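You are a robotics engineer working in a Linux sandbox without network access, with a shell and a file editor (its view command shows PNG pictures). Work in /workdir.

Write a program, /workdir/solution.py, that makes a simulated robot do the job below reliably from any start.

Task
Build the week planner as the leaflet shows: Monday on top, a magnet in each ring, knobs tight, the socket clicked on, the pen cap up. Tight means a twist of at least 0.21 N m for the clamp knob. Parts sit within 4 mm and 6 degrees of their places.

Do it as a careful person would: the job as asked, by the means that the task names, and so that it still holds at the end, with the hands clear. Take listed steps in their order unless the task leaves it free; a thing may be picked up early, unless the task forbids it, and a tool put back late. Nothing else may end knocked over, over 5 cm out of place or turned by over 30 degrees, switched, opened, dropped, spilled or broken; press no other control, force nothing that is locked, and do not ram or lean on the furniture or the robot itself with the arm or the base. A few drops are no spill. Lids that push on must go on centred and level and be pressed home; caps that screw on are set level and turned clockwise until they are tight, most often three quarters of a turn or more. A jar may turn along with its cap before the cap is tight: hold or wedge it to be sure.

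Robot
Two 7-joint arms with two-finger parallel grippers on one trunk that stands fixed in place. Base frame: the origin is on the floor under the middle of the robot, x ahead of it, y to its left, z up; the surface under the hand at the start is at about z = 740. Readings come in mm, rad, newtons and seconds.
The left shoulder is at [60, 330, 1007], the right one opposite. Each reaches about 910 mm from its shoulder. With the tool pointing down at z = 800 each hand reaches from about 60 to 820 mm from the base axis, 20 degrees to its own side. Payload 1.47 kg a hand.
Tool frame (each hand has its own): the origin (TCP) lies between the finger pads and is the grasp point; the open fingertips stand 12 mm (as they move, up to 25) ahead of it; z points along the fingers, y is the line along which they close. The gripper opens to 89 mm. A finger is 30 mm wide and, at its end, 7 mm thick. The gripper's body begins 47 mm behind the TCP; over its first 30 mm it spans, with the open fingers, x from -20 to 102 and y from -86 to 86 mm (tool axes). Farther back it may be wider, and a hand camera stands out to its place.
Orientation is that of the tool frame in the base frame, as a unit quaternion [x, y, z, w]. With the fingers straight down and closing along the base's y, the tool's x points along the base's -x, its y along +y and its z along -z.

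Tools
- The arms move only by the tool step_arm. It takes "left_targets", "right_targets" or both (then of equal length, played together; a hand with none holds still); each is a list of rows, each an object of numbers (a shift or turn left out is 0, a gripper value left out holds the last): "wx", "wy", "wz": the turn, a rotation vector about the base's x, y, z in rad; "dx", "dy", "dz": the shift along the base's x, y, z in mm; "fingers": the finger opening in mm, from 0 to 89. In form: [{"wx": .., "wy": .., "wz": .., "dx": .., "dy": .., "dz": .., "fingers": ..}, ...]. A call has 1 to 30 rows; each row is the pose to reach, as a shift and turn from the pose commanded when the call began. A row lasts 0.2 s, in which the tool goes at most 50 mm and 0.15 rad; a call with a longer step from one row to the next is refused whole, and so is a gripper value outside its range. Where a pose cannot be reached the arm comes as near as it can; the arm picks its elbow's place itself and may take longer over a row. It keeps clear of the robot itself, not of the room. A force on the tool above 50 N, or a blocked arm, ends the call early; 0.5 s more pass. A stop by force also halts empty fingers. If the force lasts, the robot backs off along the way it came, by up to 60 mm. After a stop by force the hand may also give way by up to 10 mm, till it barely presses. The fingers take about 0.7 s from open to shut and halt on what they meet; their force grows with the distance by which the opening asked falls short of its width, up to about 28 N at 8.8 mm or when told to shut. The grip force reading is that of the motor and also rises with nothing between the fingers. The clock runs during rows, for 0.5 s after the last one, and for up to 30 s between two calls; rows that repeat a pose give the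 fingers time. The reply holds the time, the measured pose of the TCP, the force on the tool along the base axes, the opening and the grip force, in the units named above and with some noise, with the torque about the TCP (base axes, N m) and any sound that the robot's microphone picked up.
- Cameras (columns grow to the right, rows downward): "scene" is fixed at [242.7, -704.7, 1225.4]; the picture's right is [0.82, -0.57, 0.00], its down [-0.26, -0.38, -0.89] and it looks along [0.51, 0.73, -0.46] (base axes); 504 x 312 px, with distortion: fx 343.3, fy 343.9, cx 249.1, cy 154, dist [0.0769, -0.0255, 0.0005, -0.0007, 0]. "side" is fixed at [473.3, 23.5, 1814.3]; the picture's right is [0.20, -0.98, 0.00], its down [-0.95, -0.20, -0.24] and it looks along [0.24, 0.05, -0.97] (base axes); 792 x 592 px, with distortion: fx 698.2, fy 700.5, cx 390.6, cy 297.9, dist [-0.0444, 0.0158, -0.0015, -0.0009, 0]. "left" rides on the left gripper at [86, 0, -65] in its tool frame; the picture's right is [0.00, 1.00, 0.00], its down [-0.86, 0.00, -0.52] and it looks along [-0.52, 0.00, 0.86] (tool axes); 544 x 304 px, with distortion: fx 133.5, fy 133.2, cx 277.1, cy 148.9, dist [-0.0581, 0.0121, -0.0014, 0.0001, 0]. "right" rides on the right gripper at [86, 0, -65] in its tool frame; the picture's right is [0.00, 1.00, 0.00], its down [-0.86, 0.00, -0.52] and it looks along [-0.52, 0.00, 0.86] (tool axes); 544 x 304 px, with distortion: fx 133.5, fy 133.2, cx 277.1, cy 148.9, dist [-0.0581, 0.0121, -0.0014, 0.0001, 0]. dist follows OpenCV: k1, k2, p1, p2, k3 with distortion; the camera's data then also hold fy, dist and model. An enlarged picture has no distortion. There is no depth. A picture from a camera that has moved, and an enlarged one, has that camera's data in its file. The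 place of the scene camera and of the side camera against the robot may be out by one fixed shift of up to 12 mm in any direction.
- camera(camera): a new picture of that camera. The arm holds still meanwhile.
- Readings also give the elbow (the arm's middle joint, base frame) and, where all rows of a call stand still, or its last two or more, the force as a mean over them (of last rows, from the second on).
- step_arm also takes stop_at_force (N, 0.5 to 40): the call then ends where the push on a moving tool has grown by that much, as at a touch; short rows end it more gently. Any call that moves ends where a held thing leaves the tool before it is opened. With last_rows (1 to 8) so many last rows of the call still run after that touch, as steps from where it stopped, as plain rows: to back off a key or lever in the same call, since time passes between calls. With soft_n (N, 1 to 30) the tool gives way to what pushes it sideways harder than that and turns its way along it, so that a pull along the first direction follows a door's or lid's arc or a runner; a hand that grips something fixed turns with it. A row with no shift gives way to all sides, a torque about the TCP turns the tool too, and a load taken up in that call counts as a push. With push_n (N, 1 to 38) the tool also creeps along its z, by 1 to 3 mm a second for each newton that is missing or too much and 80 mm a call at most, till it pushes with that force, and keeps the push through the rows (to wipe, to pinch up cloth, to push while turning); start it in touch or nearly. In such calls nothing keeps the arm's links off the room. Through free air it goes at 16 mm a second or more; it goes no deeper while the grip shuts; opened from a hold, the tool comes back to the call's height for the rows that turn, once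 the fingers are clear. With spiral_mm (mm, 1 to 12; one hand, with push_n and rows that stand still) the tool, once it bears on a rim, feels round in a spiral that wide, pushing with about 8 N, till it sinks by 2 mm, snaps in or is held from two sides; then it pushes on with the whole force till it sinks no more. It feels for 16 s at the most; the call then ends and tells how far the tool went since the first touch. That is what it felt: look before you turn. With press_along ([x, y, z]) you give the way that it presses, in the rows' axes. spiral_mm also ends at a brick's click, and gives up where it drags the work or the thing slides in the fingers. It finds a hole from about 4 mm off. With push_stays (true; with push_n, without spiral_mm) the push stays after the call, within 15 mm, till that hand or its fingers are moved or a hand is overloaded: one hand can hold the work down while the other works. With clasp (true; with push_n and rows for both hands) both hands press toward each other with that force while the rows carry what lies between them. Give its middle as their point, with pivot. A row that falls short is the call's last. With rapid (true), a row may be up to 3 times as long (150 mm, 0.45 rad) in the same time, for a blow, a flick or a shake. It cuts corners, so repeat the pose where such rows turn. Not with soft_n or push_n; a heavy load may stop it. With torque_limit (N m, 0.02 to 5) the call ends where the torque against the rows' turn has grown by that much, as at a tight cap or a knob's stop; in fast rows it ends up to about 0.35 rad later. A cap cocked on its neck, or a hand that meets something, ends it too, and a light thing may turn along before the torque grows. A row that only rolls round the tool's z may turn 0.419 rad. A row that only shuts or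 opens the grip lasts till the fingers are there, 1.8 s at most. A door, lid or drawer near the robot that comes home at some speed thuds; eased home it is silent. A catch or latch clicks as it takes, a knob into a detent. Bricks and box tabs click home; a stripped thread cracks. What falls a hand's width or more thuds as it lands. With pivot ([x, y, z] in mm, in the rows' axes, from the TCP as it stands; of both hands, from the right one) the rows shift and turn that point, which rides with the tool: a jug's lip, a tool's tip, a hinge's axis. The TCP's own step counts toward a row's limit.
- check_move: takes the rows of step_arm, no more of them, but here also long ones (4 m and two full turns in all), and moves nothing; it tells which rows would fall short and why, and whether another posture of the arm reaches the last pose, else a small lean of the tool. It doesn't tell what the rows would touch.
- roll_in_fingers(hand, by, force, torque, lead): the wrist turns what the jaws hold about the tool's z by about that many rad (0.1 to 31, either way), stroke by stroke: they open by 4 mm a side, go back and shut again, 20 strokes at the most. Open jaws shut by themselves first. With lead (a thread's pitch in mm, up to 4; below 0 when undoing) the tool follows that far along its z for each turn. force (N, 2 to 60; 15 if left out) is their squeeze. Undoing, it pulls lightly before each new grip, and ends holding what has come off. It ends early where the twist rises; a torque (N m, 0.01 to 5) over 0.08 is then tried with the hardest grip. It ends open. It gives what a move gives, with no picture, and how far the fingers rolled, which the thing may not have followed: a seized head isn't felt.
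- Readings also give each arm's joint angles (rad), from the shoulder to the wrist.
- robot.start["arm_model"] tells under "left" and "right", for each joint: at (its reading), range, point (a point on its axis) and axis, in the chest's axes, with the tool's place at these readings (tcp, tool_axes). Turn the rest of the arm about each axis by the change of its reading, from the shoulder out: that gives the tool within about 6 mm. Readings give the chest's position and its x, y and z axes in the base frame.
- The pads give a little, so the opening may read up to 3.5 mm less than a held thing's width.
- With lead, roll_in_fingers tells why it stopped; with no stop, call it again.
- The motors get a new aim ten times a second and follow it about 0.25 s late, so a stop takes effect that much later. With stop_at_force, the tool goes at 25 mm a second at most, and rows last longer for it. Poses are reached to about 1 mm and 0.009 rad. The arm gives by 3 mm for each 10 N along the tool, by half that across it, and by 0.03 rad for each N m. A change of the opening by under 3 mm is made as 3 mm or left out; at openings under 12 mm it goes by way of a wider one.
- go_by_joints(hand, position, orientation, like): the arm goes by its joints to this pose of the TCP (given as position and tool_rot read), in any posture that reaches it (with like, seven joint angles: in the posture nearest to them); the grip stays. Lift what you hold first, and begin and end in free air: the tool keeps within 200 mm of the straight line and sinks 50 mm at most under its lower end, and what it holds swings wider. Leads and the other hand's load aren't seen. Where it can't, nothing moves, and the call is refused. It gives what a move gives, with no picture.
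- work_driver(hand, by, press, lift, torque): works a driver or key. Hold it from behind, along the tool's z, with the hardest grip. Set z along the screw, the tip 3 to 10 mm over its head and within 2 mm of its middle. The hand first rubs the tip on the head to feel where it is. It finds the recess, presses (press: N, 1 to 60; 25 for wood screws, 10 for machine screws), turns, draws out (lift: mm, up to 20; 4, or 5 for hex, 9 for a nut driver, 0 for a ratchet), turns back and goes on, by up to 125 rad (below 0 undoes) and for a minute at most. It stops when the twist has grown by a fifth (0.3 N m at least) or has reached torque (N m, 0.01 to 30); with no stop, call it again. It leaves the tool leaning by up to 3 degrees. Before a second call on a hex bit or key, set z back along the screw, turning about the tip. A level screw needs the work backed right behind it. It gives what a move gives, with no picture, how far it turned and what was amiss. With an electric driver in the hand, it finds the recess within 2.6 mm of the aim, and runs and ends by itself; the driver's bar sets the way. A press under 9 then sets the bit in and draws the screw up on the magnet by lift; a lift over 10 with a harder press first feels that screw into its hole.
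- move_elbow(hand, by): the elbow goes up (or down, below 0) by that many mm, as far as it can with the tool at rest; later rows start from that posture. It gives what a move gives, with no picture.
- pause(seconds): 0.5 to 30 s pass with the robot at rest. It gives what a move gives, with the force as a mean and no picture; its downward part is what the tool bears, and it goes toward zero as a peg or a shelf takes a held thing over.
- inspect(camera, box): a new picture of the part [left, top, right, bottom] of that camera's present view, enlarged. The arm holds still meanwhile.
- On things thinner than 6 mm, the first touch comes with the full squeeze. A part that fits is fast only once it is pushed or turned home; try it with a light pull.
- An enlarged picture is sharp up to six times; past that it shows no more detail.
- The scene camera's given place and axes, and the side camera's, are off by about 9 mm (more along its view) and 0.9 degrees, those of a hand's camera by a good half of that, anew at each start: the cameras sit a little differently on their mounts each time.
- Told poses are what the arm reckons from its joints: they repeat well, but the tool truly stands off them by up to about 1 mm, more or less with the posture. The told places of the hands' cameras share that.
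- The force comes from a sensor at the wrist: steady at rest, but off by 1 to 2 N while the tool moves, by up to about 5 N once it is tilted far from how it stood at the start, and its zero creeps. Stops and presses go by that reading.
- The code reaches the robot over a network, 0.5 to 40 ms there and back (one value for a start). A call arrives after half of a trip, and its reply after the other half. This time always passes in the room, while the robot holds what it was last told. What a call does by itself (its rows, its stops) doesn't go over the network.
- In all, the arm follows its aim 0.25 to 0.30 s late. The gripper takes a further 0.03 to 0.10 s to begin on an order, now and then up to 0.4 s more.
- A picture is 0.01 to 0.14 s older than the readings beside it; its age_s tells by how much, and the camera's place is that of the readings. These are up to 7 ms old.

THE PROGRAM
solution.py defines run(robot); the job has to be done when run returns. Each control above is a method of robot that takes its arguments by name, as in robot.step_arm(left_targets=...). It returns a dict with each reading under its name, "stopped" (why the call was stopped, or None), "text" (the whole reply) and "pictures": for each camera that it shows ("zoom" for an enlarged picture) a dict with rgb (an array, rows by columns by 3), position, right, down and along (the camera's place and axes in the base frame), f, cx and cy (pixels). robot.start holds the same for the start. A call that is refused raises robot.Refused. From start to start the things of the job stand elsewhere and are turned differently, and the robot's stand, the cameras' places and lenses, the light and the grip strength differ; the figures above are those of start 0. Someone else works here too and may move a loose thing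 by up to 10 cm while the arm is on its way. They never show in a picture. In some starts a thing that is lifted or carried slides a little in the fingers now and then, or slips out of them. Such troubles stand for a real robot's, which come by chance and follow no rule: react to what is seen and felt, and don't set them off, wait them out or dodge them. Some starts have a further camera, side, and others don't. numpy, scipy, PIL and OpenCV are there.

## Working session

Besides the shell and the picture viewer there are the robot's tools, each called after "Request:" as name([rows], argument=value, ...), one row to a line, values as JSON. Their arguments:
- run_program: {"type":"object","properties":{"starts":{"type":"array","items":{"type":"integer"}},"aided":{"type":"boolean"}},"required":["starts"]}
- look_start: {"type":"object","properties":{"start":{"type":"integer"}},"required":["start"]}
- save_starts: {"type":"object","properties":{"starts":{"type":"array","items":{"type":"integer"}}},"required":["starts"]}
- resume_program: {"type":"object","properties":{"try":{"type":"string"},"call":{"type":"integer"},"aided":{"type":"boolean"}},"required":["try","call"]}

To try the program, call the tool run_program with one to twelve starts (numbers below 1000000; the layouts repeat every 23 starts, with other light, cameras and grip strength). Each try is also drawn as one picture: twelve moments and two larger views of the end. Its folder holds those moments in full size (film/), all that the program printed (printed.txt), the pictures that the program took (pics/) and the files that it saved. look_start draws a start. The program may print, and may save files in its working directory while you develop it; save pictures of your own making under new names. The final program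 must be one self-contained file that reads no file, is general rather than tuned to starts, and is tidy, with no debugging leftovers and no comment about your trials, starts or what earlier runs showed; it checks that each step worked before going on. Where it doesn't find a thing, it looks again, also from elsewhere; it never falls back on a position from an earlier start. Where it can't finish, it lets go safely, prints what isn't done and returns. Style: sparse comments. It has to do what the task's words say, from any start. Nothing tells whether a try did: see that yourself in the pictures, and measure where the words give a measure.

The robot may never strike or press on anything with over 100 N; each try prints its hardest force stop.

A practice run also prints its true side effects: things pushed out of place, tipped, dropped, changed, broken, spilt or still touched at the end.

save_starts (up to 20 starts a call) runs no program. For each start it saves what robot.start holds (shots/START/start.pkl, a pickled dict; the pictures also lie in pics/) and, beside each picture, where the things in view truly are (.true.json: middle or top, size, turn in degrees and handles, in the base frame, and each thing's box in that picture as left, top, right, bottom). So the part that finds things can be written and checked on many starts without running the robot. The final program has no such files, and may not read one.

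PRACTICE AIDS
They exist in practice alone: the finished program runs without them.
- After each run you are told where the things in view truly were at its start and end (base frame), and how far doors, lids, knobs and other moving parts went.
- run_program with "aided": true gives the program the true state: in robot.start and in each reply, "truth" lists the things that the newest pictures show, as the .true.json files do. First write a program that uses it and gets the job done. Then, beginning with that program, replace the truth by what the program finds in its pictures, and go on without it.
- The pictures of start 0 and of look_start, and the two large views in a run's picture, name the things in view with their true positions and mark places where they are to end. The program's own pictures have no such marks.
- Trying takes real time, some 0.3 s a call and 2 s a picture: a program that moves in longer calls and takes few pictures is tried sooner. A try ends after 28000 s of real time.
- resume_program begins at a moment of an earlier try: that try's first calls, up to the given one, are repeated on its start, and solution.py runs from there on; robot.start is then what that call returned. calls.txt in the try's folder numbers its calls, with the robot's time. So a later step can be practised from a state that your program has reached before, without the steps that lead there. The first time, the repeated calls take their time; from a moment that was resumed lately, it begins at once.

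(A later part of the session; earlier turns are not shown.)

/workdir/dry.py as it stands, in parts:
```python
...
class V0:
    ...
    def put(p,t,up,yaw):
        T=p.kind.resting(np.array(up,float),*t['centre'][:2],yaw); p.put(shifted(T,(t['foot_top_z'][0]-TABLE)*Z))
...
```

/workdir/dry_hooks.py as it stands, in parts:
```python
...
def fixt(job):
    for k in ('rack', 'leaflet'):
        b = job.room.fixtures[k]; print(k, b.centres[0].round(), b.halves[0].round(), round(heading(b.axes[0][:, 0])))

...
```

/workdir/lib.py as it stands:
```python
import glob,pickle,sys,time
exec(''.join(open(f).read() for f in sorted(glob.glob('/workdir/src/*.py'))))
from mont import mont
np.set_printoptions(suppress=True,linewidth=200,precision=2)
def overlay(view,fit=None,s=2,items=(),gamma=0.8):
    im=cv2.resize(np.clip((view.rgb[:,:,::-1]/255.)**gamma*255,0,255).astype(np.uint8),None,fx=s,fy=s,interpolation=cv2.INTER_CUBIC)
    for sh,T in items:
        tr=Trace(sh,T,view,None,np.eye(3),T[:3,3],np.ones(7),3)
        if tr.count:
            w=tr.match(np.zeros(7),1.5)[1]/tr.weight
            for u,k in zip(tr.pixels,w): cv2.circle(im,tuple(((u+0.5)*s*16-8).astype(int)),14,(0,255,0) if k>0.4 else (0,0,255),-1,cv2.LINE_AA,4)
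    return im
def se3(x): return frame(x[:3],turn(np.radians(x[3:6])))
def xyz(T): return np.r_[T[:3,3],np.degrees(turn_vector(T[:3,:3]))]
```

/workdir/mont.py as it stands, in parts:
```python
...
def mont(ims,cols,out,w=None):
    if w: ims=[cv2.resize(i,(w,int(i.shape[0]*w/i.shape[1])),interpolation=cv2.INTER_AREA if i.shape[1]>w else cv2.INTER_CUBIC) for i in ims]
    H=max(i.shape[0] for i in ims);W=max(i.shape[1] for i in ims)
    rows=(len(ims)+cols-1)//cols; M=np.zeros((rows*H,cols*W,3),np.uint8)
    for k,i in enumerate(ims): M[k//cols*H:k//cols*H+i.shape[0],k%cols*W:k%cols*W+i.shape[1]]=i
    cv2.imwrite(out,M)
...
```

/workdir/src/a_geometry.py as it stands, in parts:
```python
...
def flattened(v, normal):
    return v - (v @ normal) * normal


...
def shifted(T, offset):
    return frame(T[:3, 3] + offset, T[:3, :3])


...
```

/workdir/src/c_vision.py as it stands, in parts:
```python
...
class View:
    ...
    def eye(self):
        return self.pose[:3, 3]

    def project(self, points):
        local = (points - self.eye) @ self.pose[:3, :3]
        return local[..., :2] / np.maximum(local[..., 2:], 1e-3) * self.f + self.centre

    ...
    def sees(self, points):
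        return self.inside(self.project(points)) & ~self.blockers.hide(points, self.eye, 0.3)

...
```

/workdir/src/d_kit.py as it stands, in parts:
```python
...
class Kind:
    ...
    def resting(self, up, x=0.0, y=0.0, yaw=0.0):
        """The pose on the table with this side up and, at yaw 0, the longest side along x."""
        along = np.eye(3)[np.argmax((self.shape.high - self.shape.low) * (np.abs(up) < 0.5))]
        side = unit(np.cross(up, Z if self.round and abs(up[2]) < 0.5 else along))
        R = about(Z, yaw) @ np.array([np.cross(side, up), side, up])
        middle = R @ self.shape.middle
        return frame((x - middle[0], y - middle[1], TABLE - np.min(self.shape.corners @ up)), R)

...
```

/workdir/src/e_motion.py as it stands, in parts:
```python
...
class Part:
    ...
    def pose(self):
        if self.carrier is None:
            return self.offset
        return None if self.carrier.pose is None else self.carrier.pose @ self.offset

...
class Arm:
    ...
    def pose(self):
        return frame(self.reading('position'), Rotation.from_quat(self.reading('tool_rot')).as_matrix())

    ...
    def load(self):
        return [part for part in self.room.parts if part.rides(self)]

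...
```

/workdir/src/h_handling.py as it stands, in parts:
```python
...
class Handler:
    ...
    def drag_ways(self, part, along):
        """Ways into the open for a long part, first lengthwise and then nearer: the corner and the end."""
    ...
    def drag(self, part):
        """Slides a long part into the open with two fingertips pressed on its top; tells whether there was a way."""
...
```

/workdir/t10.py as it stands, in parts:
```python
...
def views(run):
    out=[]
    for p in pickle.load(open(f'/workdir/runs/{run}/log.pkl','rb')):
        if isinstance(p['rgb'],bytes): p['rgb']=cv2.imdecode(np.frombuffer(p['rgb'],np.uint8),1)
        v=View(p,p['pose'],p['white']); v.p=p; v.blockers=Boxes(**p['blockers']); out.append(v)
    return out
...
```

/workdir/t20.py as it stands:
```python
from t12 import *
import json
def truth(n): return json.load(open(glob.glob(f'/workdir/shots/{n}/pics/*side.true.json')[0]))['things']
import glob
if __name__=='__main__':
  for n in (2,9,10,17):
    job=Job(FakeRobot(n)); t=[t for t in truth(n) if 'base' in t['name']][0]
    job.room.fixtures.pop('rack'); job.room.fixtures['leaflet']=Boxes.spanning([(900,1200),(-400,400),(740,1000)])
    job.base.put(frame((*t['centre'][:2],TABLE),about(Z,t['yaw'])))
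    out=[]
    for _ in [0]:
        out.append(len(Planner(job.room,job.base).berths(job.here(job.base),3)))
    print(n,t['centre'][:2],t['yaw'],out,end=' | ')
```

View /workdir/tmp/m.png

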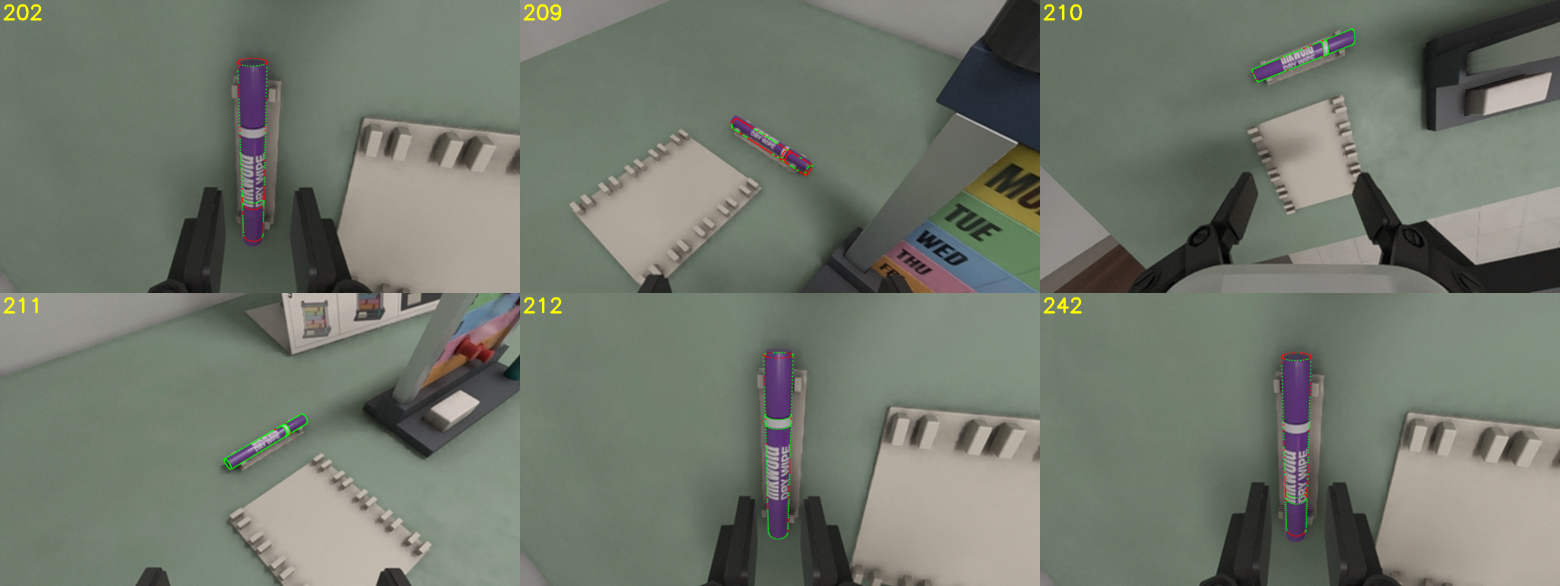

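```bash
cd /workdir && grep -n 'STEP 18' -A90 runs/075_start1/dev.txt | ./sq | cut -c1-200 | grep -v 'see \(eraser\|socket\|pen\)' | head -70; grep -h '50 N\|above' runs/075_start13/dev.txt runs/075_start3015/dev.txt | cut -c1-200; cat show.py | head -30
```

```text
419:[1653] STEP 18 the Friday magnet t 2153 real 2153
420-[1653] TAKE magnet left c6.0 h[7 0 33] o36 [522 144 773] z[0.15 0.09 -0.98] x[-0.9 -0.5 -0.2] -> [702 -16 802] z[0.98 -0.04 -0.18] x[0.2 0 1]
421-[1659] see magnet [226] q 0.62 s 0.62 n 165 mm 0.30 d [0.36 -0.54 0.07] [0.02 -0.05 0.31]
422-[1663] see magnet [227] q 0.25 s 0.25 n 104 mm 0.30 d [0.07 0.03 0.01] [0.02 -0.03 0]
423-[1665] see magnet [228] q 0.32 s 0.32 n 104 mm 0.30 d [0.06 0.04 -0.03] [0.02 -0.01 0]
424-[1665] see magnet [228] q 0.33 s 0.33 n 104 mm 0.30 d [0.18 0.11 -0.12] [0.01 0.01 0]
425-[1665] held 14.8 true[-0.1 -0.2 -0.2] y-100 t0
426-[1671] see magnet [229] q 0.35 s 0.35 n 104 mm 0.30 d [-0.04 -0.04 0.02] [-0.01 -0.03 -0.01]
427-[1671] see magnet [229] q 0.36 s 0.36 n 104 mm 0.30 d [-0.01 -0.03 0] [-0.01 -0.14 -0.01]
428-[1672] site 230 q 0.74 n 450 d [0.49 0.32 0.28] [-0.06 -0.04 0.02] eye [621 -13 895]
429-[1691] site 231 q 0.67 n 358 d [-0.38 0.03 0.24] [-0.16 -0.16 -0.28] eye [657 -14 895]
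430-[1691] MAGNET 0 L33- g0.7 F0.2,0.2 [-11.4 -0.2 -1.1] t90 base true[0.3 -0.4 -0.2] y-92 t0
431-[1691] see magnet [231] q 0.50 s 0.50 n 167 mm 0.30 d [-0.08 -0.09 -2.14] [0.02 0.37 0.23]
432-[1692] STEP 19 checking the magnets t 2196 real 2191
433-[1695] site 232 q 0.68 n 491 d [-0.46 0.6 0.25] [-0.03 -0.03 0.01] eye [526 19 965]
434-[1695] see magnet [232] q 0.50 s 0.50 n 117 mm 0.30 d [0.03 -0.49 -0.38] [0 0.07 0.06]
435-[1695] see magnet [232] q 0.52 s 0.52 n 107 mm 0.30 d [0.07 -0.05 0.82] [0 0.04 -0.01]
436-[1695] see magnet [232] q 0.57 s 0.57 n 128 mm 0.30 d [0.05 0.15 0.68] [0 0 0]
437-[1695] see magnet [232] q 0.55 s 0.55 n 141 mm 0.30 d [-0.02 -0.07 -0.5] [-0.01 -0.17 0.05]
438-[1695] see magnet [232] q 0.48 s 0.48 n 140 mm 0.30 d [-0.04 -0.37 0.81] [0 -0.08 -0.06]
439-[1695] MAGNETS empty set() 1:[0.1 0.5 -1.4] 0:[0.1 -0.1 -2.2] 2:[0.1 1.1 -2.3] 3:[0 0.9 -1.5] 4:[0 1.1 -0.2]
440-[1695] STEP 20 the eraser t 2199 real 2193
441-[1695] relay eraser right c8.4 h[10 0 33] o41 [877 -355 773] z[0.48 -0.14 -0.87] x[0.8 -0.2 0.5] -> [532 -180 773] z[0.5 0 -0.87] x[0.9 0 0.5] + right c6.5 h[0 4 31] o89 [542 -176 771] z[0 -0.26 -
442-[1695] TAKE eraser right c8.4 h[10 0 33] o41 [877 -355 773] z[0.48 -0.14 -0.87] x[0.8 -0.2 0.5] -> [532 -180 773] z[0.5 0 -0.87] x[0.9 0 0.5]
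447-[1708] held 32.9 true[-0.3 0.4 0] y-17 t0
451-[1731] TAKE eraser right c6.7 h[0 4 31] o89 [542 -176 771] z[0 -0.26 -0.97] x[0 1 -0.3] -> [688 80 780] z[0.26 -0.01 -0.97] x[-1 0 -0.3]
456-[1743] held 70.8 true[-0.1 0.6 0.3] y0 t0
459-[1751] site 242 q 0.78 n 350 d [-0.04 -0.25 -0.77] [-0.1 -0.11 0.09] eye [564 188 945]
460-[1752] site 243 q 0.74 n 299 d [0.47 -0.62 0.68] [-0.07 -0.06 0.09] eye [592 91 853]
462-[1752] lined True true[-1.5 -0.3 1] y87 t0 base true[0.3 -0.4 -0.2] y-92 t0
463-[1768] lower end [1.2 -0.3 5.7 -0.1 0 -0.1] F [0 -0.4 4.3 -0.1 0.1 0] steps 15 maxlat 0.8 maxT 0.09 Fz 6:2 6:3 6:4 6:2 6:3 6:4
464-[1770] site 244 q 0.74 n 341 d [0.04 -0.31 -1.05] [-0.06 -0.14 0.1] eye [564 188 945]
465-[1771] site 245 q 0.61 n 552 d [0.91 -0.16 -0.67] [-0.17 -0.14 0.06] eye [595 91 855]
467-[1771] lined True true[-0.9 0 0.4] y87 t3 base true[0.3 -0.4 -0.2] y-92 t0
468-[1791] lower end [-1.3 1.5 7.8 0 -0.1 -0.1] F [-0.2 0 3.7 -0.1 0 0] steps 19 maxlat 2.0 maxT 0.21 Fz 8:1 8:3 8:4 8:2 8:4 8:2 8:3 8:6 8:1 8:2 8:4
469-[1793] site 246 q 0.80 n 337 d [0.17 -0.02 -0.5] [-0.02 -0.15 0.17] eye [564 188 945]
470-[1794] site 247 q 0.65 n 552 d [0.73 0.02 0.25] [-0.22 -0.28 -0.06] eye [592 91 854]
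472-[1794] lined True true[-0.8 -0.4 1] y87 t2 base true[0.3 -0.4 -0.2] y-92 t0
473-[1813] lower end [1.3 -1.3 0.1 -0.3 -0.1 0] F [-0.5 -0.7 5.9 0 0 0] steps 18 maxlat 2.0 maxT 0.19 Fz 7:1 7:2 2:1 2:1 2:3 0:2 0:3 0:4 0:6
474-[1816] site 248 q 0.76 n 299 d [0.18 -0.27 -1.02] [-0.14 -0.04 0.03] eye [564 188 945]
476-[1816] CONFIRM eraser true[0.3 -0.3 -0.2] y87 t0 base true[0.3 -0.4 -0.2] y-92 t0
477-[1816] STEP 21 the socket t 2320 real 2320
478-[1816] TAKE socket right c3.4 h[4 0 48] o46 [714 -332 788] z[0.25 -0.07 -0.97] x[-0.9 0.3 -0.3] -> [676 -92 804] z[0.25 0.06 -0.97] x[-0.9 -0.2 -0.3]
483-[1832] held 25.6 
486-[1841] site 253 q 0.61 n 465 d [0.05 -0.22 -0.24] [0.05 0.04 0.24] eye [472 -92 904]
487-[1842] site 254 q 0.66 n 525 d [0.97 -0.36 0.56] [-0.01 -0.22 0.42] eye [579 -108 877]
489-[1842] lined True base true[0.3 -0.4 -0.2] y-92 t0
490-[1862] lower end [-0.1 0.4 5.5 -0.2 0.1 -0.3] F [-0.4 0.2 5.3 0 0 0] steps 19 maxlat 2.3 maxT 0.09 Fz 7:1 7:2 6:3 6:4 6:3 6:3 6:5 6:2 6:3 5:5
491-[1891] ~ step_arm heard: snap
492-[1894] socket 1 4:100.0 5:99.9 7:99.5 8:99.3 10:99.2 11:99.1 13:98.8 14:98.6 15:98.5 16:97.6 17:97.5 19:97.1 21:97.0 22:96.7 24:96.6 25:96.4 21:92.6
493-[1895] site 255 q 0.69 n 416 d [0.74 -0.55 0.45] [-0.1 -0.27 0.12] eye [565 -80 907]
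495-[1895] CONFIRM socket base true[0.3 -0.4 -0.2] y-92 t0
496-[1895] STEP 22 the pen t 2409 real 2465
497-[1895] TAKE pen left c8.1 h[23 0 67] o29 [819 320 772] z[0.26 0 -0.97] x[0 -1 0] -> [664 -74 834] z[0.67 -0.74 0] x[0 0 1]
502-[1909] held 15.6 true[0.1 -0.7 1.4] y-176 t90
505-[1921] site 260 q 0.74 n 307 d [0.08 -0.1 1.02] [0.13 -0.17 0.15] eye [585 -257 963]
507-[1921] lined True true[0.1 -0.1 0.3] y-63 t0 base true[0.3 -0.4 -0.2] y-92 t0
508-[1943] lower end [-0.5 0 0.8 0 0.1 0] F [-1 1 5.7 0.1 0 0] steps 21 maxlat 1.0 maxT 0.09 Fz 1:3 1:5 1:6
509-[1946] site 261 q 0.71 n 417 d [0.1 -0.39 0.84] [0.16 -0.3 0.2] eye [585 -256 963]
[922]   ~ step_arm stopped in row 1 (left hand): the force on the tool passed its limit at 50 N (the readings are from after the stop); the commanded pose is now the measured one
[1407]   ~ step_arm heard: snap | stopped in row 2 (right hand): the force on the tool passed its limit at 50 N (the readings are from after the stop); the commanded pose is now the measured one
[1648]   ~ step_arm heard: snap | stopped in row 2 (right hand): the force on the tool passed its limit at 50 N (the readings are from after the stop); the commanded pose is now the measured one
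from t10 import *
import os, glob, copy
def show(run,cols,w,idx,plain=False):
    if run.lstrip('-').isdigit(): run=os.path.basename(sorted(glob.glob('/workdir/runs/*'))[int(run)])
    V=views(run); K=kinds(); ims=[]
    for i in idx:
        v=V[i]; last={}
        for name,g,T,s,a in v.p['fits']: last[name]=T
        items=[] if plain else [(K[n].shape,T) for n,T in last.items() if n in K]
        v.pose=v.p.get('pose2',v.pose)
        im=overlay(v,items=items,s=2)
        cv2.putText(im,str(i),(5,40),0,1.4,(0,255,255),3); ims.append(im)
    mont(ims,cols,'/workdir/tmp/m.png',w)
if __name__=='__main__':
    show(sys.argv[1],int(sys.argv[2]),int(sys.argv[3]),[int(a) for a in sys.argv[4:] if a!='p'],'p' in sys.argv)
```

```bash
cd /workdir && sed -n 510,545p runs/075_start1/dev.txt | ./sq | cut -c1-200; grep -h 'MAGNET ' runs/075_start1/dev.txt | cut -c1-70; grep -n 'MAGNET ' -B12 -A3 probes/*.py | grep -v '^--' | cut -c1-260 | tail -24;  python3 show.py 075_start1 3 520 232 248 261 262 263 264
```

```text
[1946] see pen [261] q 0.46 s 0.46 n 146 mm 0.01 d [-0.04 0.61 0] [-0.06 0.09 0]
[1946] CONFIRM pen true[0 -1 0.7] y-63 t1 base true[0.3 -0.4 -0.2] y-92 t0
[1946] STEP 19 checking the magnets t 2486 real 2536
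[1953] site 262 q 0.64 n 547 d [-0.54 -0.52 -0.26] [-0.08 0.14 -0.12] eye [526 19 964]
[1953] see magnet [262] q 0.49 s 0.49 n 115 mm 0.30 d [-0.19 -2.53 -1.34] [0 0.02 0.01]
[1953] see magnet [262] q 0.56 s 0.56 n 129 mm 0.30 d [0.06 0.24 0.69] [0 -0.05 -0.07]
[1953] see magnet [262] q 0.56 s 0.56 n 140 mm 0.30 d [0 0.12 -0.43] [-0.01 -0.23 0.18]
[1953] see magnet [262] q 0.48 s 0.48 n 140 mm 0.30 d [-0.13 -2.23 2.82] [0 -0.07 0.03]
[1953] see magnet [262] q 0.24 s 0.24 n 121 mm 0.30 d [-0.12 0.64 -2.88] [0 -0.05 -0.03]
[1953] TAKE magnet left c5.0 h[11 0 43] o36 [695 48 849] z[1 -0.05 0] x[0 -0.5 0.9] -> [695 48 849] z[1 -0.05 0] x[0 -0.5 0.9]
[1956] see magnet [263] q 0.17 s 0.17 n 159 mm 0.30 d [-1.87 -2.19 -0.12] [0 0.01 -2.45]
[1956] TROUBLE the magnet is not where it was
[1977] site 270 q 0.65 n 533 d [-0.51 -0.06 -0.03] [-0.08 0.08 0.17] eye [526 19 964]
[1977] see magnet [270] q 0.50 s 0.50 n 117 mm 0.30 d [-0.02 -2.25 -0.07] [0 0.09 0.11]
[1977] see magnet [270] q 0.58 s 0.58 n 128 mm 0.30 d [0.07 0.34 0.7] [0 -0.01 0.02]
[1977] see magnet [270] q 0.54 s 0.54 n 140 mm 0.30 d [0 0.41 -0.33] [0 -0.03 0.08]
[1977] see magnet [270] q 0.49 s 0.49 n 140 mm 0.30 d [-0.12 -2.07 2.91] [0 -0.1 -0.04]
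[1977] see magnet [270] q 0.24 s 0.24 n 121 mm 0.30 d [-0.15 -0.8 -2.81] [0 -0.04 0.05]
[1977] TAKE magnet right c5.7 h[-16 0 39] o36 [699 49 855] z[0.97 0.02 -0.25] x[0.2 -0.3 0.9] -> [699 49 855] z[0.97 0.02 -0.25] x[0.2 -0.3 0.9]
[1987] see magnet [271] q 0.24 s 0.24 n 80 mm 0.30 d [6.28 -0.49 0.53] [0 0 0.4]
[1987] TROUBLE the magnet is not where it was
[2010] site 278 q 0.65 n 531 d [-0.6 -0.22 -0.09] [-0.02 0.14 0.09] eye [526 18 965]
[2010] see magnet [278] q 0.49 s 0.49 n 117 mm 0.30 d [-0.08 -2.24 0.29] [0 0.03 0.02]
[2010] see magnet [278] q 0.58 s 0.58 n 129 mm 0.30 d [0.07 0.34 0.6] [0 -0.02 -0.11]
[2010] see magnet [278] q 0.53 s 0.53 n 140 mm 0.30 d [-0.01 0.34 -0.42] [-0.01 -0.15 0.12]
[2010] see magnet [278] q 0.49 s 0.49 n 140 mm 0.30 d [-0.21 -2.01 -1.17] [0 -0.07 0.06]
[2010] see magnet [278] q 0.22 s 0.22 n 122 mm 0.30 d [-0.06 0.23 -1.47] [0 -0.01 0]
[2010] TAKE magnet right c5.8 h[-11 0 43] o36 [696 55 852] z[1 -0.04 0] x[0 0 1] -> [696 55 852] z[1 -0.04 0] x[0 0 1]
[2018] see magnet [279] q 0.19 s 0.19 n 158 mm 0.30 d [-0.56 0.75 0.22] [0 0.01 -1.08]
[2018] TROUBLE the magnet is not where it was
[2041] site 286 q 0.65 n 533 d [-0.63 -0.28 -0.04] [0 0.15 0.24] eye [527 18 965]
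[2041] see magnet [286] q 0.48 s 0.48 n 117 mm 0.30 d [-0.02 -2.1 0.03] [0 0.05 0.09]
[2041] see magnet [286] q 0.59 s 0.59 n 128 mm 0.30 d [0.07 0.43 0.54] [0 -0.02 -0.11]
[2041] see magnet [286] q 0.56 s 0.56 n 140 mm 0.30 d [0.01 0.39 -0.46] [-0.01 -0.19 0.09]
[2041] see magnet [286] q 0.48 s 0.48 n 140 mm 0.30 d [-0.18 -2 -1.25] [0 -0.05 -0.07]
[2041] see magnet [286] q 0.22 s 0.22 n 121 mm 0.30 d [-0.16 -1.23 -3.01] [0 -0.03 0.02]
[853]   MAGNET 4 L33- g-2.7 F0.6,0.4 - g-2.3 F0.8,0.1 - g-2.6 F0.3,-0.
[1573]   MAGNET 3 R33- g-1.1 F0.3,0.3 - g-1.0 F0.9,0.1 - g-0.6 F0.5,-0
[1611]   MAGNET 2 L33- g-0.5 F0.3,-0.4 [-12.2   0.8  -2.1] t90 base tr
[1652]   MAGNET 1 L33- g-0.7 F1.1,0.1 [-11.5   0.9  -0. ] t90 base tru
[1691]   MAGNET 0 L33- g0.7 F0.2,0.2 [-11.4  -0.2  -1.1] t90 base true
```

View /workdir/tmp/m.png

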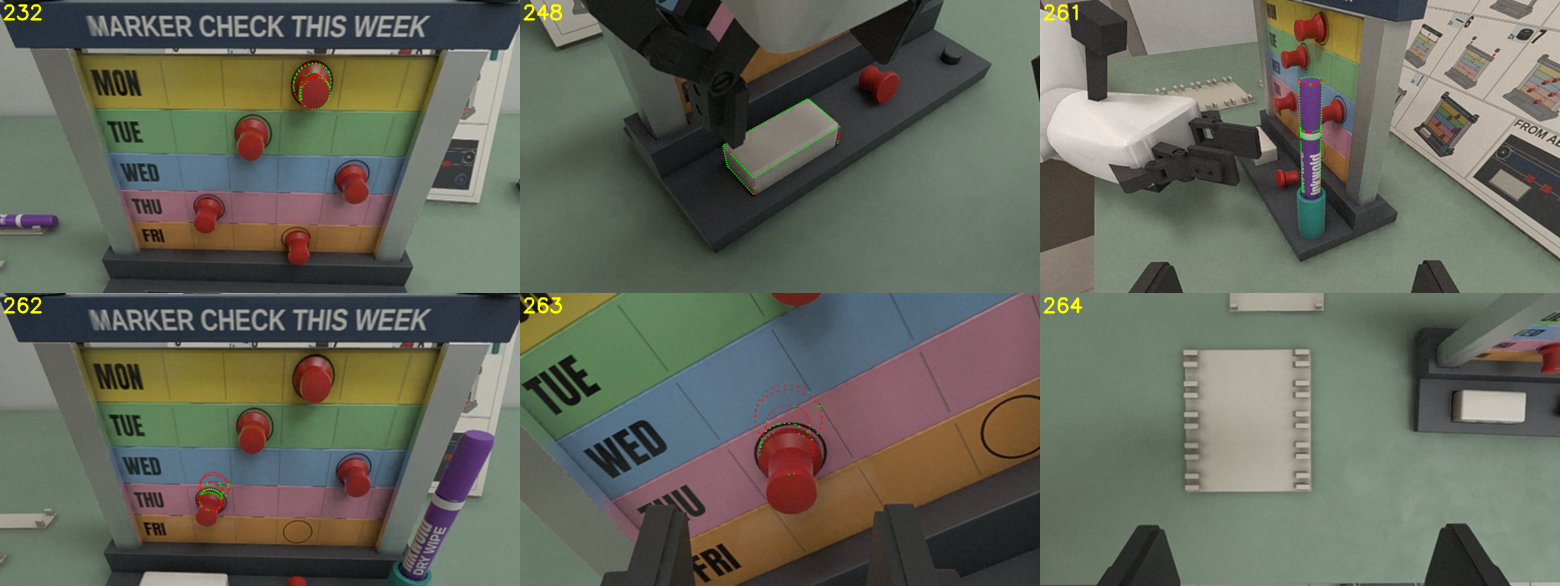

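```bash
cd /workdir && grep -n "MAGNET'" -B22 -A3 probes/log.py probes/p19.py | cut -d- -f3- | cut -c1-230 | tail -30; grep -h 'MAGNET ' runs/075*/dev.txt | ./sq | awk '{n=gsub(/ g/," g"); print $3, n, substr($0,length($0)-82,46)}' | sort -n | awk '{printf "%s:%s ",$1,$2} END {print ""}'; python3 show.py 075_start1 3 520 242 244 246 243 245 247 p
```

```text
import json
CREEP, _touch, HELD = [], Job.touch_on, [None]
def touch_on(self, magnet, seat):
    arm = magnet.carrier; out = seat[:3, 2]; W = []
    def weigh(): w = Arm.weigh(arm); W.append((w[0], (magnet.pose - seat)[:3, 3])); return w
    arm.weigh = weigh
    try: R = _touch(self, magnet, seat); r = R[1] > 0.15 + 0.28 * round(5 - (seat[2, 3] - 795) / 30)
    finally: del arm.weigh
    f, d = W[1][0] - W[0][0], W[1][1]
    CREEP.append('%s%s g%.1f F%.1f,%.1f' % ('' if magnet.hold is HELD[0] else arm.hand[0].upper() + '%.0f' % magnet.hold.tool[2, 3], 'ON' if r else '-', d @ out, f @ out, f[2]) + (' P%.1f,%.1f' % ((arm.wrench[0] - W[0][0]) @ out, 
    if time.time() - T0 > LIMIT[0]: raise RuntimeError('time')
    return R
Job.touch_on, LIMIT = touch_on, [1e9]
_follow = Handler.follow_base
def follow(self, arm, part, points):
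    v = _follow(self, arm, part, points)
    if CREEP and part.carrier is not arm:
        level = min(self.rings, key=lambda l: abs(self.strips[l].centre[2] - part.centre[2])); ring = self.strips[level].pose @ self.rings[level]; t = ''
        m, s = (min((t for t in TRUTH.get('things', []) if w in t['name']), key=lambda t: np.linalg.norm(t['centre'] - ring[:3, 3]), default=None) for w in ('magnet', 'strip'))
        if m and s: t = f"{((m['centre'] - ring[:3, 3]) - (s['centre'] - self.strips[level].centre)).round(1)} t{m['tilt']}"
probes/p19.py:21:        say('  MAGNET', level, *CREEP, t, 'base', truly(self.base)); CREEP.clear()
    return v
Handler.follow_base = follow
def stray(job, level, dx, dz):
0:1 0:1 0:2 0:3 0:3 0:4 0:4 0:4 0:4 0:4 0:5 0:8 1:1 1:1 1:1 1:1 1:1 1:1 1:1 1:1 1:2 1:2 1:3 2:1 2:1 2:1 2:1 2:2 2:2 2:2 2:2 2:2 2:3 2:4 3:1 3:1 3:1 3:1 3:1 3:2 3:2 3:2 3:20 3:22 3:4 3:5 4:1 4:1 4:1 4:2 4:2 4:4 4:5 4:6 4:6 4:7 4:9 
```

View /workdir/tmp/m.png

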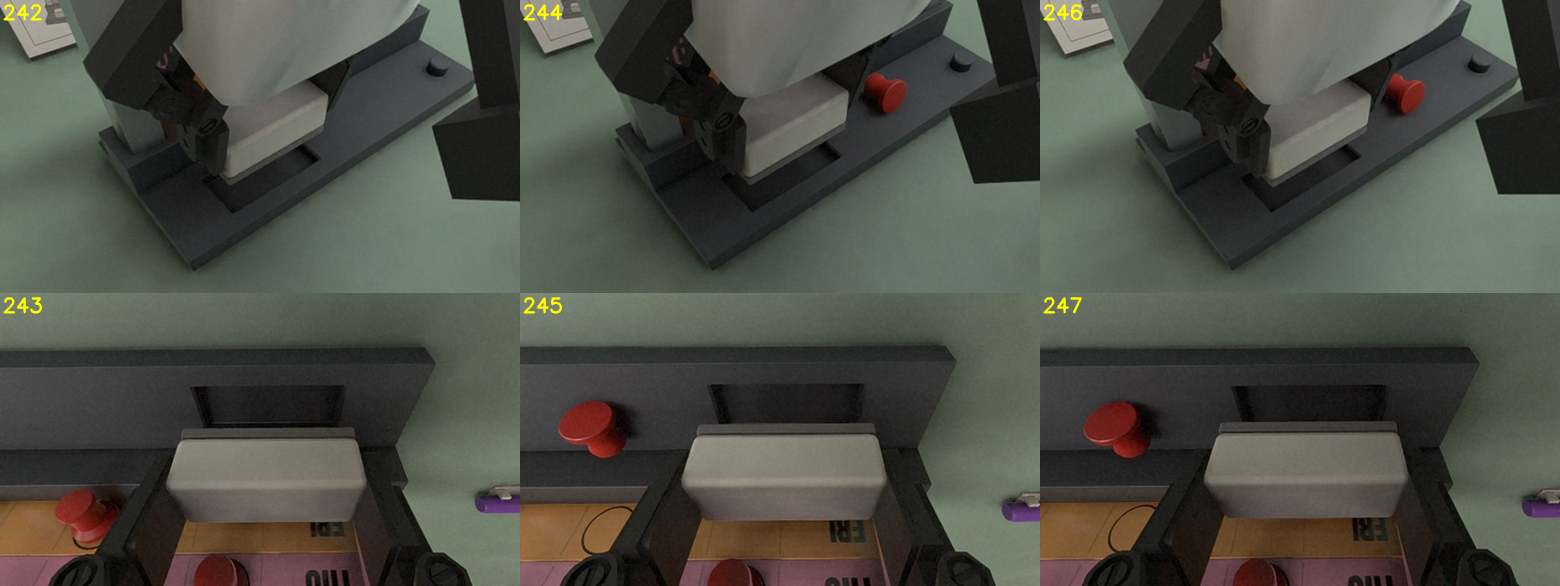

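```bash
cd /workdir && grep -H 'MAGNET [34]' runs/075*/dev.txt runs/074*/dev.txt | ./sq | sed 's/runs.07._start//; s/.dev.txt//; s/ base true.*//; s/MAGNET//; s/ F/:/g; s/ g/ /g' | awk 'length>135' | cut -c1-560
```

```text
1:[853]  4 L33- -2.7:0.6,0.4 - -2.3:0.8,0.1 - -2.6:0.3,-0.6 L33- -2.6:0.9,0.1 - -2.4:0.6,-1.0 ON -0.7:0.4,-1.0 P0.6,-0.5 [-11.7 1.4 0.9] t91
1:[1573]  3 R33- -1.1:0.3,0.3 - -1.0:0.9,0.1 - -0.6:0.5,-0.1 R33- -1.0:0.6,0.0 - -1.2:0.7,0.1 - -1.4:2.2,-1.0 R33- -1.1:0.2,0.2 - -1.1:0.7,0.4 - -1.3:2.5,-1.0 R33- -0.9:0.6,-0.1 - -0.6:0.7,0.0 - 0.2:0.2,0.1 L33- -0.6:-0.2,-0.2 - -0.7:0.1,0.1 - -0.7:0.3,0.4 L33- -1.6:0.3,-0.4 - -1.5:0.8,-0.4 - -1.9:0.3,0.1 L33- -1.4:0.6,-0.2 - -0.9:0.8,0.0 - -1.0:0.1,0.2 L33- -1.0:0.4,0.7 [-11 0.9 -1.1] t91
2018:[1065]  4 R33- -1.4:0.2,-0.1 - -1.7:0.3,0.1 - -1.5:1.0,-1.0 R33- -1.6:0.6,-0.8 - -1.2:0.6,-0.8 - -1.8:0.6,-0.8 R33ON -1.8:0.7,-1.6 P0.7,-1.3 [-11 0.6 -1.1] t90
2020:[1065]  4 R33- 0.7:0.3,0.0 - 1.1:0.0,0.0 - 1.5:-0.1,0.0 R33- 0.2:2.3,-0.4 - 1.0:0.3,0.0 - 1.3:0.2,0.0 L33- 0.0:-0.0,0.4 - -0.0:-0.0,-0.1 ON -0.7:0.3,-1.2 P0.5,-0.4 [-10.8 -0.4 -0.1] t90
3010:[918]  4 R33- -0.3:0.4,-0.8 - 0.6:0.0,0.1 - 1.0:0.6,-0.1 R33- -0.6:1.0,-1.1 - -0.6:0.2,-0.2 ON 0.5:0.0,-1.2 P0.0,-1.1 [-12.3 2.8 1.9] t90
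3015:[1345]  3 L33- -1.1:0.8,0.4 - -0.7:0.6,0.0 - -1.4:0.2,0.0 L33- -1.3:0.1,0.0 - -1.8:0.2,-0.1 - -1.7:0.6,0.2 L33- -1.3:0.6,0.0 - -1.5:0.8,0.1 - -1.6:0.7,0.2 L33- -1.4:0.4,-0.1 - -1.1:0.6,-0.2 - -1.2:0.3,0.2 L33- -1.5:0.1,0.0 - -1.8:0.6,0.0 - -1.9:0.5,0.2 L33- -2.3:0.2,0.2 - -1.3:0.3,-0.1 - -1.6:0.5,0.2 L33- -1.1:-0.1,-0.1 ON -1.2:0.7,-2.0 P0.8,-2.0 [-11 0.4 -1.1] t91
2020:[1251]  3 R43- -0.7:0.1,-0.1 - 0.2:0.3,0.1 - -0.1:0.2,0.2 R43- 1.1:0.4,0.0 - 1.0:0.3,0.1 - 0.4:0.1,-0.2 R43- 1.0:0.3,-0.2 - 0.2:0.2,-0.2 - 0.4:0.1,0.0 R43ON 0.4:0.6,-1.9 P0.5,-1.7 [-11 0.3 0.9] t90
2020:[2046]  4 R33- 0.5:0.5,0.3 - 1.1:0.4,0.2 - 1.4:0.2,-0.1 R33- 0.9:0.1,-0.1 - 1.5:0.2,-0.3 - 0.2:0.2,0.0 R33- 1.1:0.4,0.0 - 0.7:0.3,0.3 - 0.7:0.1,0.0 R33- 0.9:0.4,0.0 - 0.4:0.9,-0.2 - 0.8:0.5,0.1 R33- 0.7:0.8,-0.1 - 1.7:0.8,-0.3 - 0.5:0.6,0.2 R33- 0.9:0.5,0.0 - 0.3:0.3,-0.3 - -0.1:0.4,0.0 R33- 1.5:0.5,-0.9 - 0.7:0.3,0.0 ON 1.5:0.2,-0.9 P0.3,-0.2 [-10.7 2.2 3.9] t90
8:[1090]  4 L33- -0.9:0.7,-1.0 - -0.8:0.7,-1.0 - -1.4:0.8,-1.1 L33- -1.3:0.2,-0.6 - -1.4:0.6,-1.0 - -0.7:0.2,-0.1 L33ON -0.8:0.4,-1.5 P1.3,-0.4 [-11.8 -0.6 0.9] t90
```

```bash
cd /workdir && ls runs/075_start5 | grep ck_ | tr '\n' ' '; grep -n 'STEP 8' -A22 runs/075_start5/dev.txt | ./sq | cut -c1-200; cat > t63.py <<'E'
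from dry import *
import dry; dry.VERB=True
c=max(int(f.split('_')[-1][:-4]) for f in glob.glob('runs/075_start5/ck_*'))
job=load('075_start5',c); part=f=job.strips[4]; fixt(job)
f.put(shifted(f.kind.resting(-Y,792,180,-85),4*Z)); job.pen.put(job.pen.kind.resting(X,563,343,90))
along=flattened(part.pose[:3, :3] @ part.kind.long, Z)
ways=list(itertools.islice(job.drag_ways(f,along),12)); print([e.round() for c,e,o in ways])
print(job.drag(f))
E
python3 t63.py | ./sq; python3 show.py 075_start5 3 520 73 74 75
```

```text
ck_144.pkl ck_193.pkl ck_255.pkl ck_315.pkl ck_34.pkl ck_371.pkl ck_423.pkl ck_75.pkl 132:[423] STEP 8 the Monday strip t 490 real 464
133-[423] TAKE Monday strip left c3.8 h[-19 0 40] o26 [690 359 783] z[0.03 -0.26 -0.97] x[0.1 -1 0.3] -> [659 39 940] z[0 -0.26 -0.97] x[0 -1 0.3]
134-[431] see yellow [64] q 0.83 s 0.83 n 149 mm 0.30 d [-3.29 -3.64 -0.24] [-0.01 0 -0.16]
135-[435] see yellow [65] q 0.77 s 0.77 n 111 mm 0.30 d [0.23 0.03 -0.02] [0.09 -0.02 -0.06]
136-[437] see yellow [66] q 0.76 s 0.76 n 111 mm 0.30 d [0.02 0 -0.03] [-0.01 -0.01 -0.06]
137-[437] see yellow [66] q 0.82 s 0.82 n 111 mm 0.30 d [0.07 -0.31 -0.72] [-0.49 -0.06 -0.07]
138-[437] held 5.9 true[0.9 1.3 0.3] y-84 t0
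139-[438] ~ step_arm heard: thud | stopped in row 11 (left hand): the held thing left the tool; the commanded pose is now the measured one
140-[438] TROUBLE the left arm was stopped on its way
141-[468] EXAMINE Monday strip True [792 180 747] up [0 -1 0.01] moved [4 1] q [0.68] [73, 74, 75] true[-0.4 2.9 -4.5] y-85 t90 mm 0.00 25s
142-[468] found 67 72 26.8 Mond [792 180 747]
143-[477] EXAMINE pen True [827 319 751] up [-0.87 -0.5 0] moved [3 150] q [0.42] [76, 77, 78] true[-1.9 1 -0.3] y-180 t90 mm 0.00 23s
144-[477] found 67 72 23.9 pen [827 319 751]
145-[477] handover Monday strip NONE 0.1s
146-[477] TAKE pen left c5.7 h[-20 0 82] o24 [822 304 771] z[0.26 0 -0.97] x[0 -1 0] -> [562 325 768] z[0 0 -1] x[0 -1 0]
147-[484] see pen [79] q 0.45 s 0.45 n 200 mm 0.00 d [-2.29 -0.64 -1.49] [-0.1 0 0.5]
148-[488] see pen [80] q 0.31 s 0.31 n 169 mm 0.05 d [0.04 0.62 0.43] [0.07 -0.01 -0.34]
149-[490] see pen [81] q 0.35 s 0.35 n 165 mm 0.05 d [0.04 -0.11 0.1] [-0.01 -0.02 -0.02]
150-[490] see pen [81] q 0.38 s 0.38 n 162 mm 0.05 d [0.06 -0.49 -0.38] [-1.3 0 -0.25]
151-[490] held 15.7 true[1.1 2.2 -1.2] y-180 t90
152-[494] see pen [82] q 0.35 s 0.35 n 175 mm 0.05 d [0.14 0 0.12] [0.02 -0.06 0.19]
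153-[494] see pen [82] q 0.44 s 0.44 n 161 mm 0.05 d [0.06 -0.18 -0.71] [-1.43 -0.04 0.3]
154-[499] see pen [83] q 0.49 s 0.49 n 200 mm 0.00 d [0.3 0.99 -0.38] [0.04 0 -0.06]
rack [676 356 742] [79 77 2] 0
leaflet [1075 3 780] [153 180 40] -5
[array([-37., -40., 0]), array([-57., -40., 0]), array([-55., -60., 0]), array([-53., -80., 0]), array([-51., -100., 0]), array([-54., -40., 0]), array([-51., -59., 0]), array([-47., -79., 0]), array([-39., -40., 0]), array([-59., -40., 0]), array([-59., -60., 0]), array([-59., -80., 0])]
 drag False [792 180 747] [792 180 747] 4.3s
False
```

View /workdir/tmp/m.png

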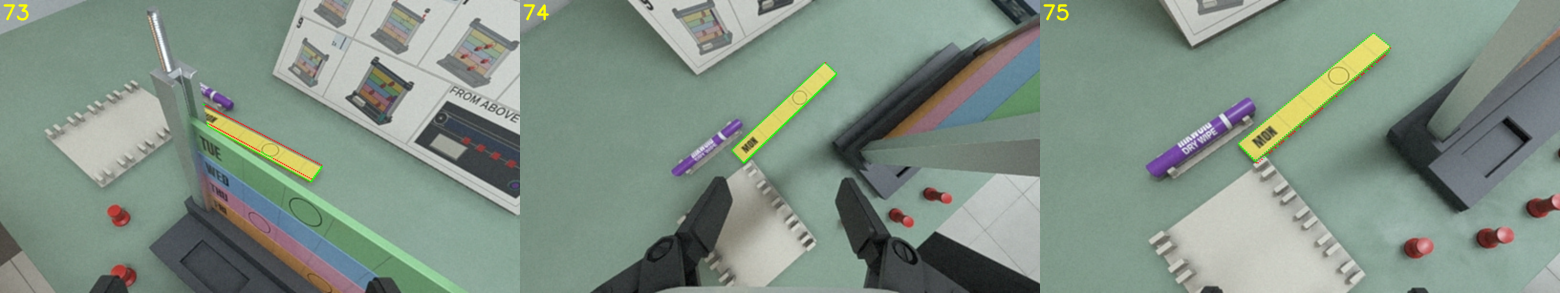

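```bash
cd /workdir && cat > t65.py <<'E'
from t10 import *
V=views('075_start5')
ims=[]
for i in (84,85,88,89):
    v=V[i]
    if v.sees(np.array([[825,320,745.]]))[0]:
        for z in (743,750):
            xs,ys=np.arange(850,800,-0.1),np.arange(390,250,-0.1)
            P=np.stack(np.broadcast_arrays(xs[:,None],ys,z),-1); px=v.project(P).astype(np.float32)
            im=cv2.remap(np.ascontiguousarray(v.rgb),px[...,0],px[...,1],cv2.INTER_CUBIC)
            for k in range(0,1400,100): im[::6,k]=255
            for k in range(0,500,100): im[k,::6]=255
            ims.append(im)
        print(i,v.eye.round())
mont(ims[:4],2,'/workdir/tmp/m.png',700)
E
python3 t65.py
```

```text
84 [ 643.  389. 1111.]
85 [ 643.  389. 1111.]
88 [ 642.   79. 1125.]
89 [ 642.   79. 1125.]
```

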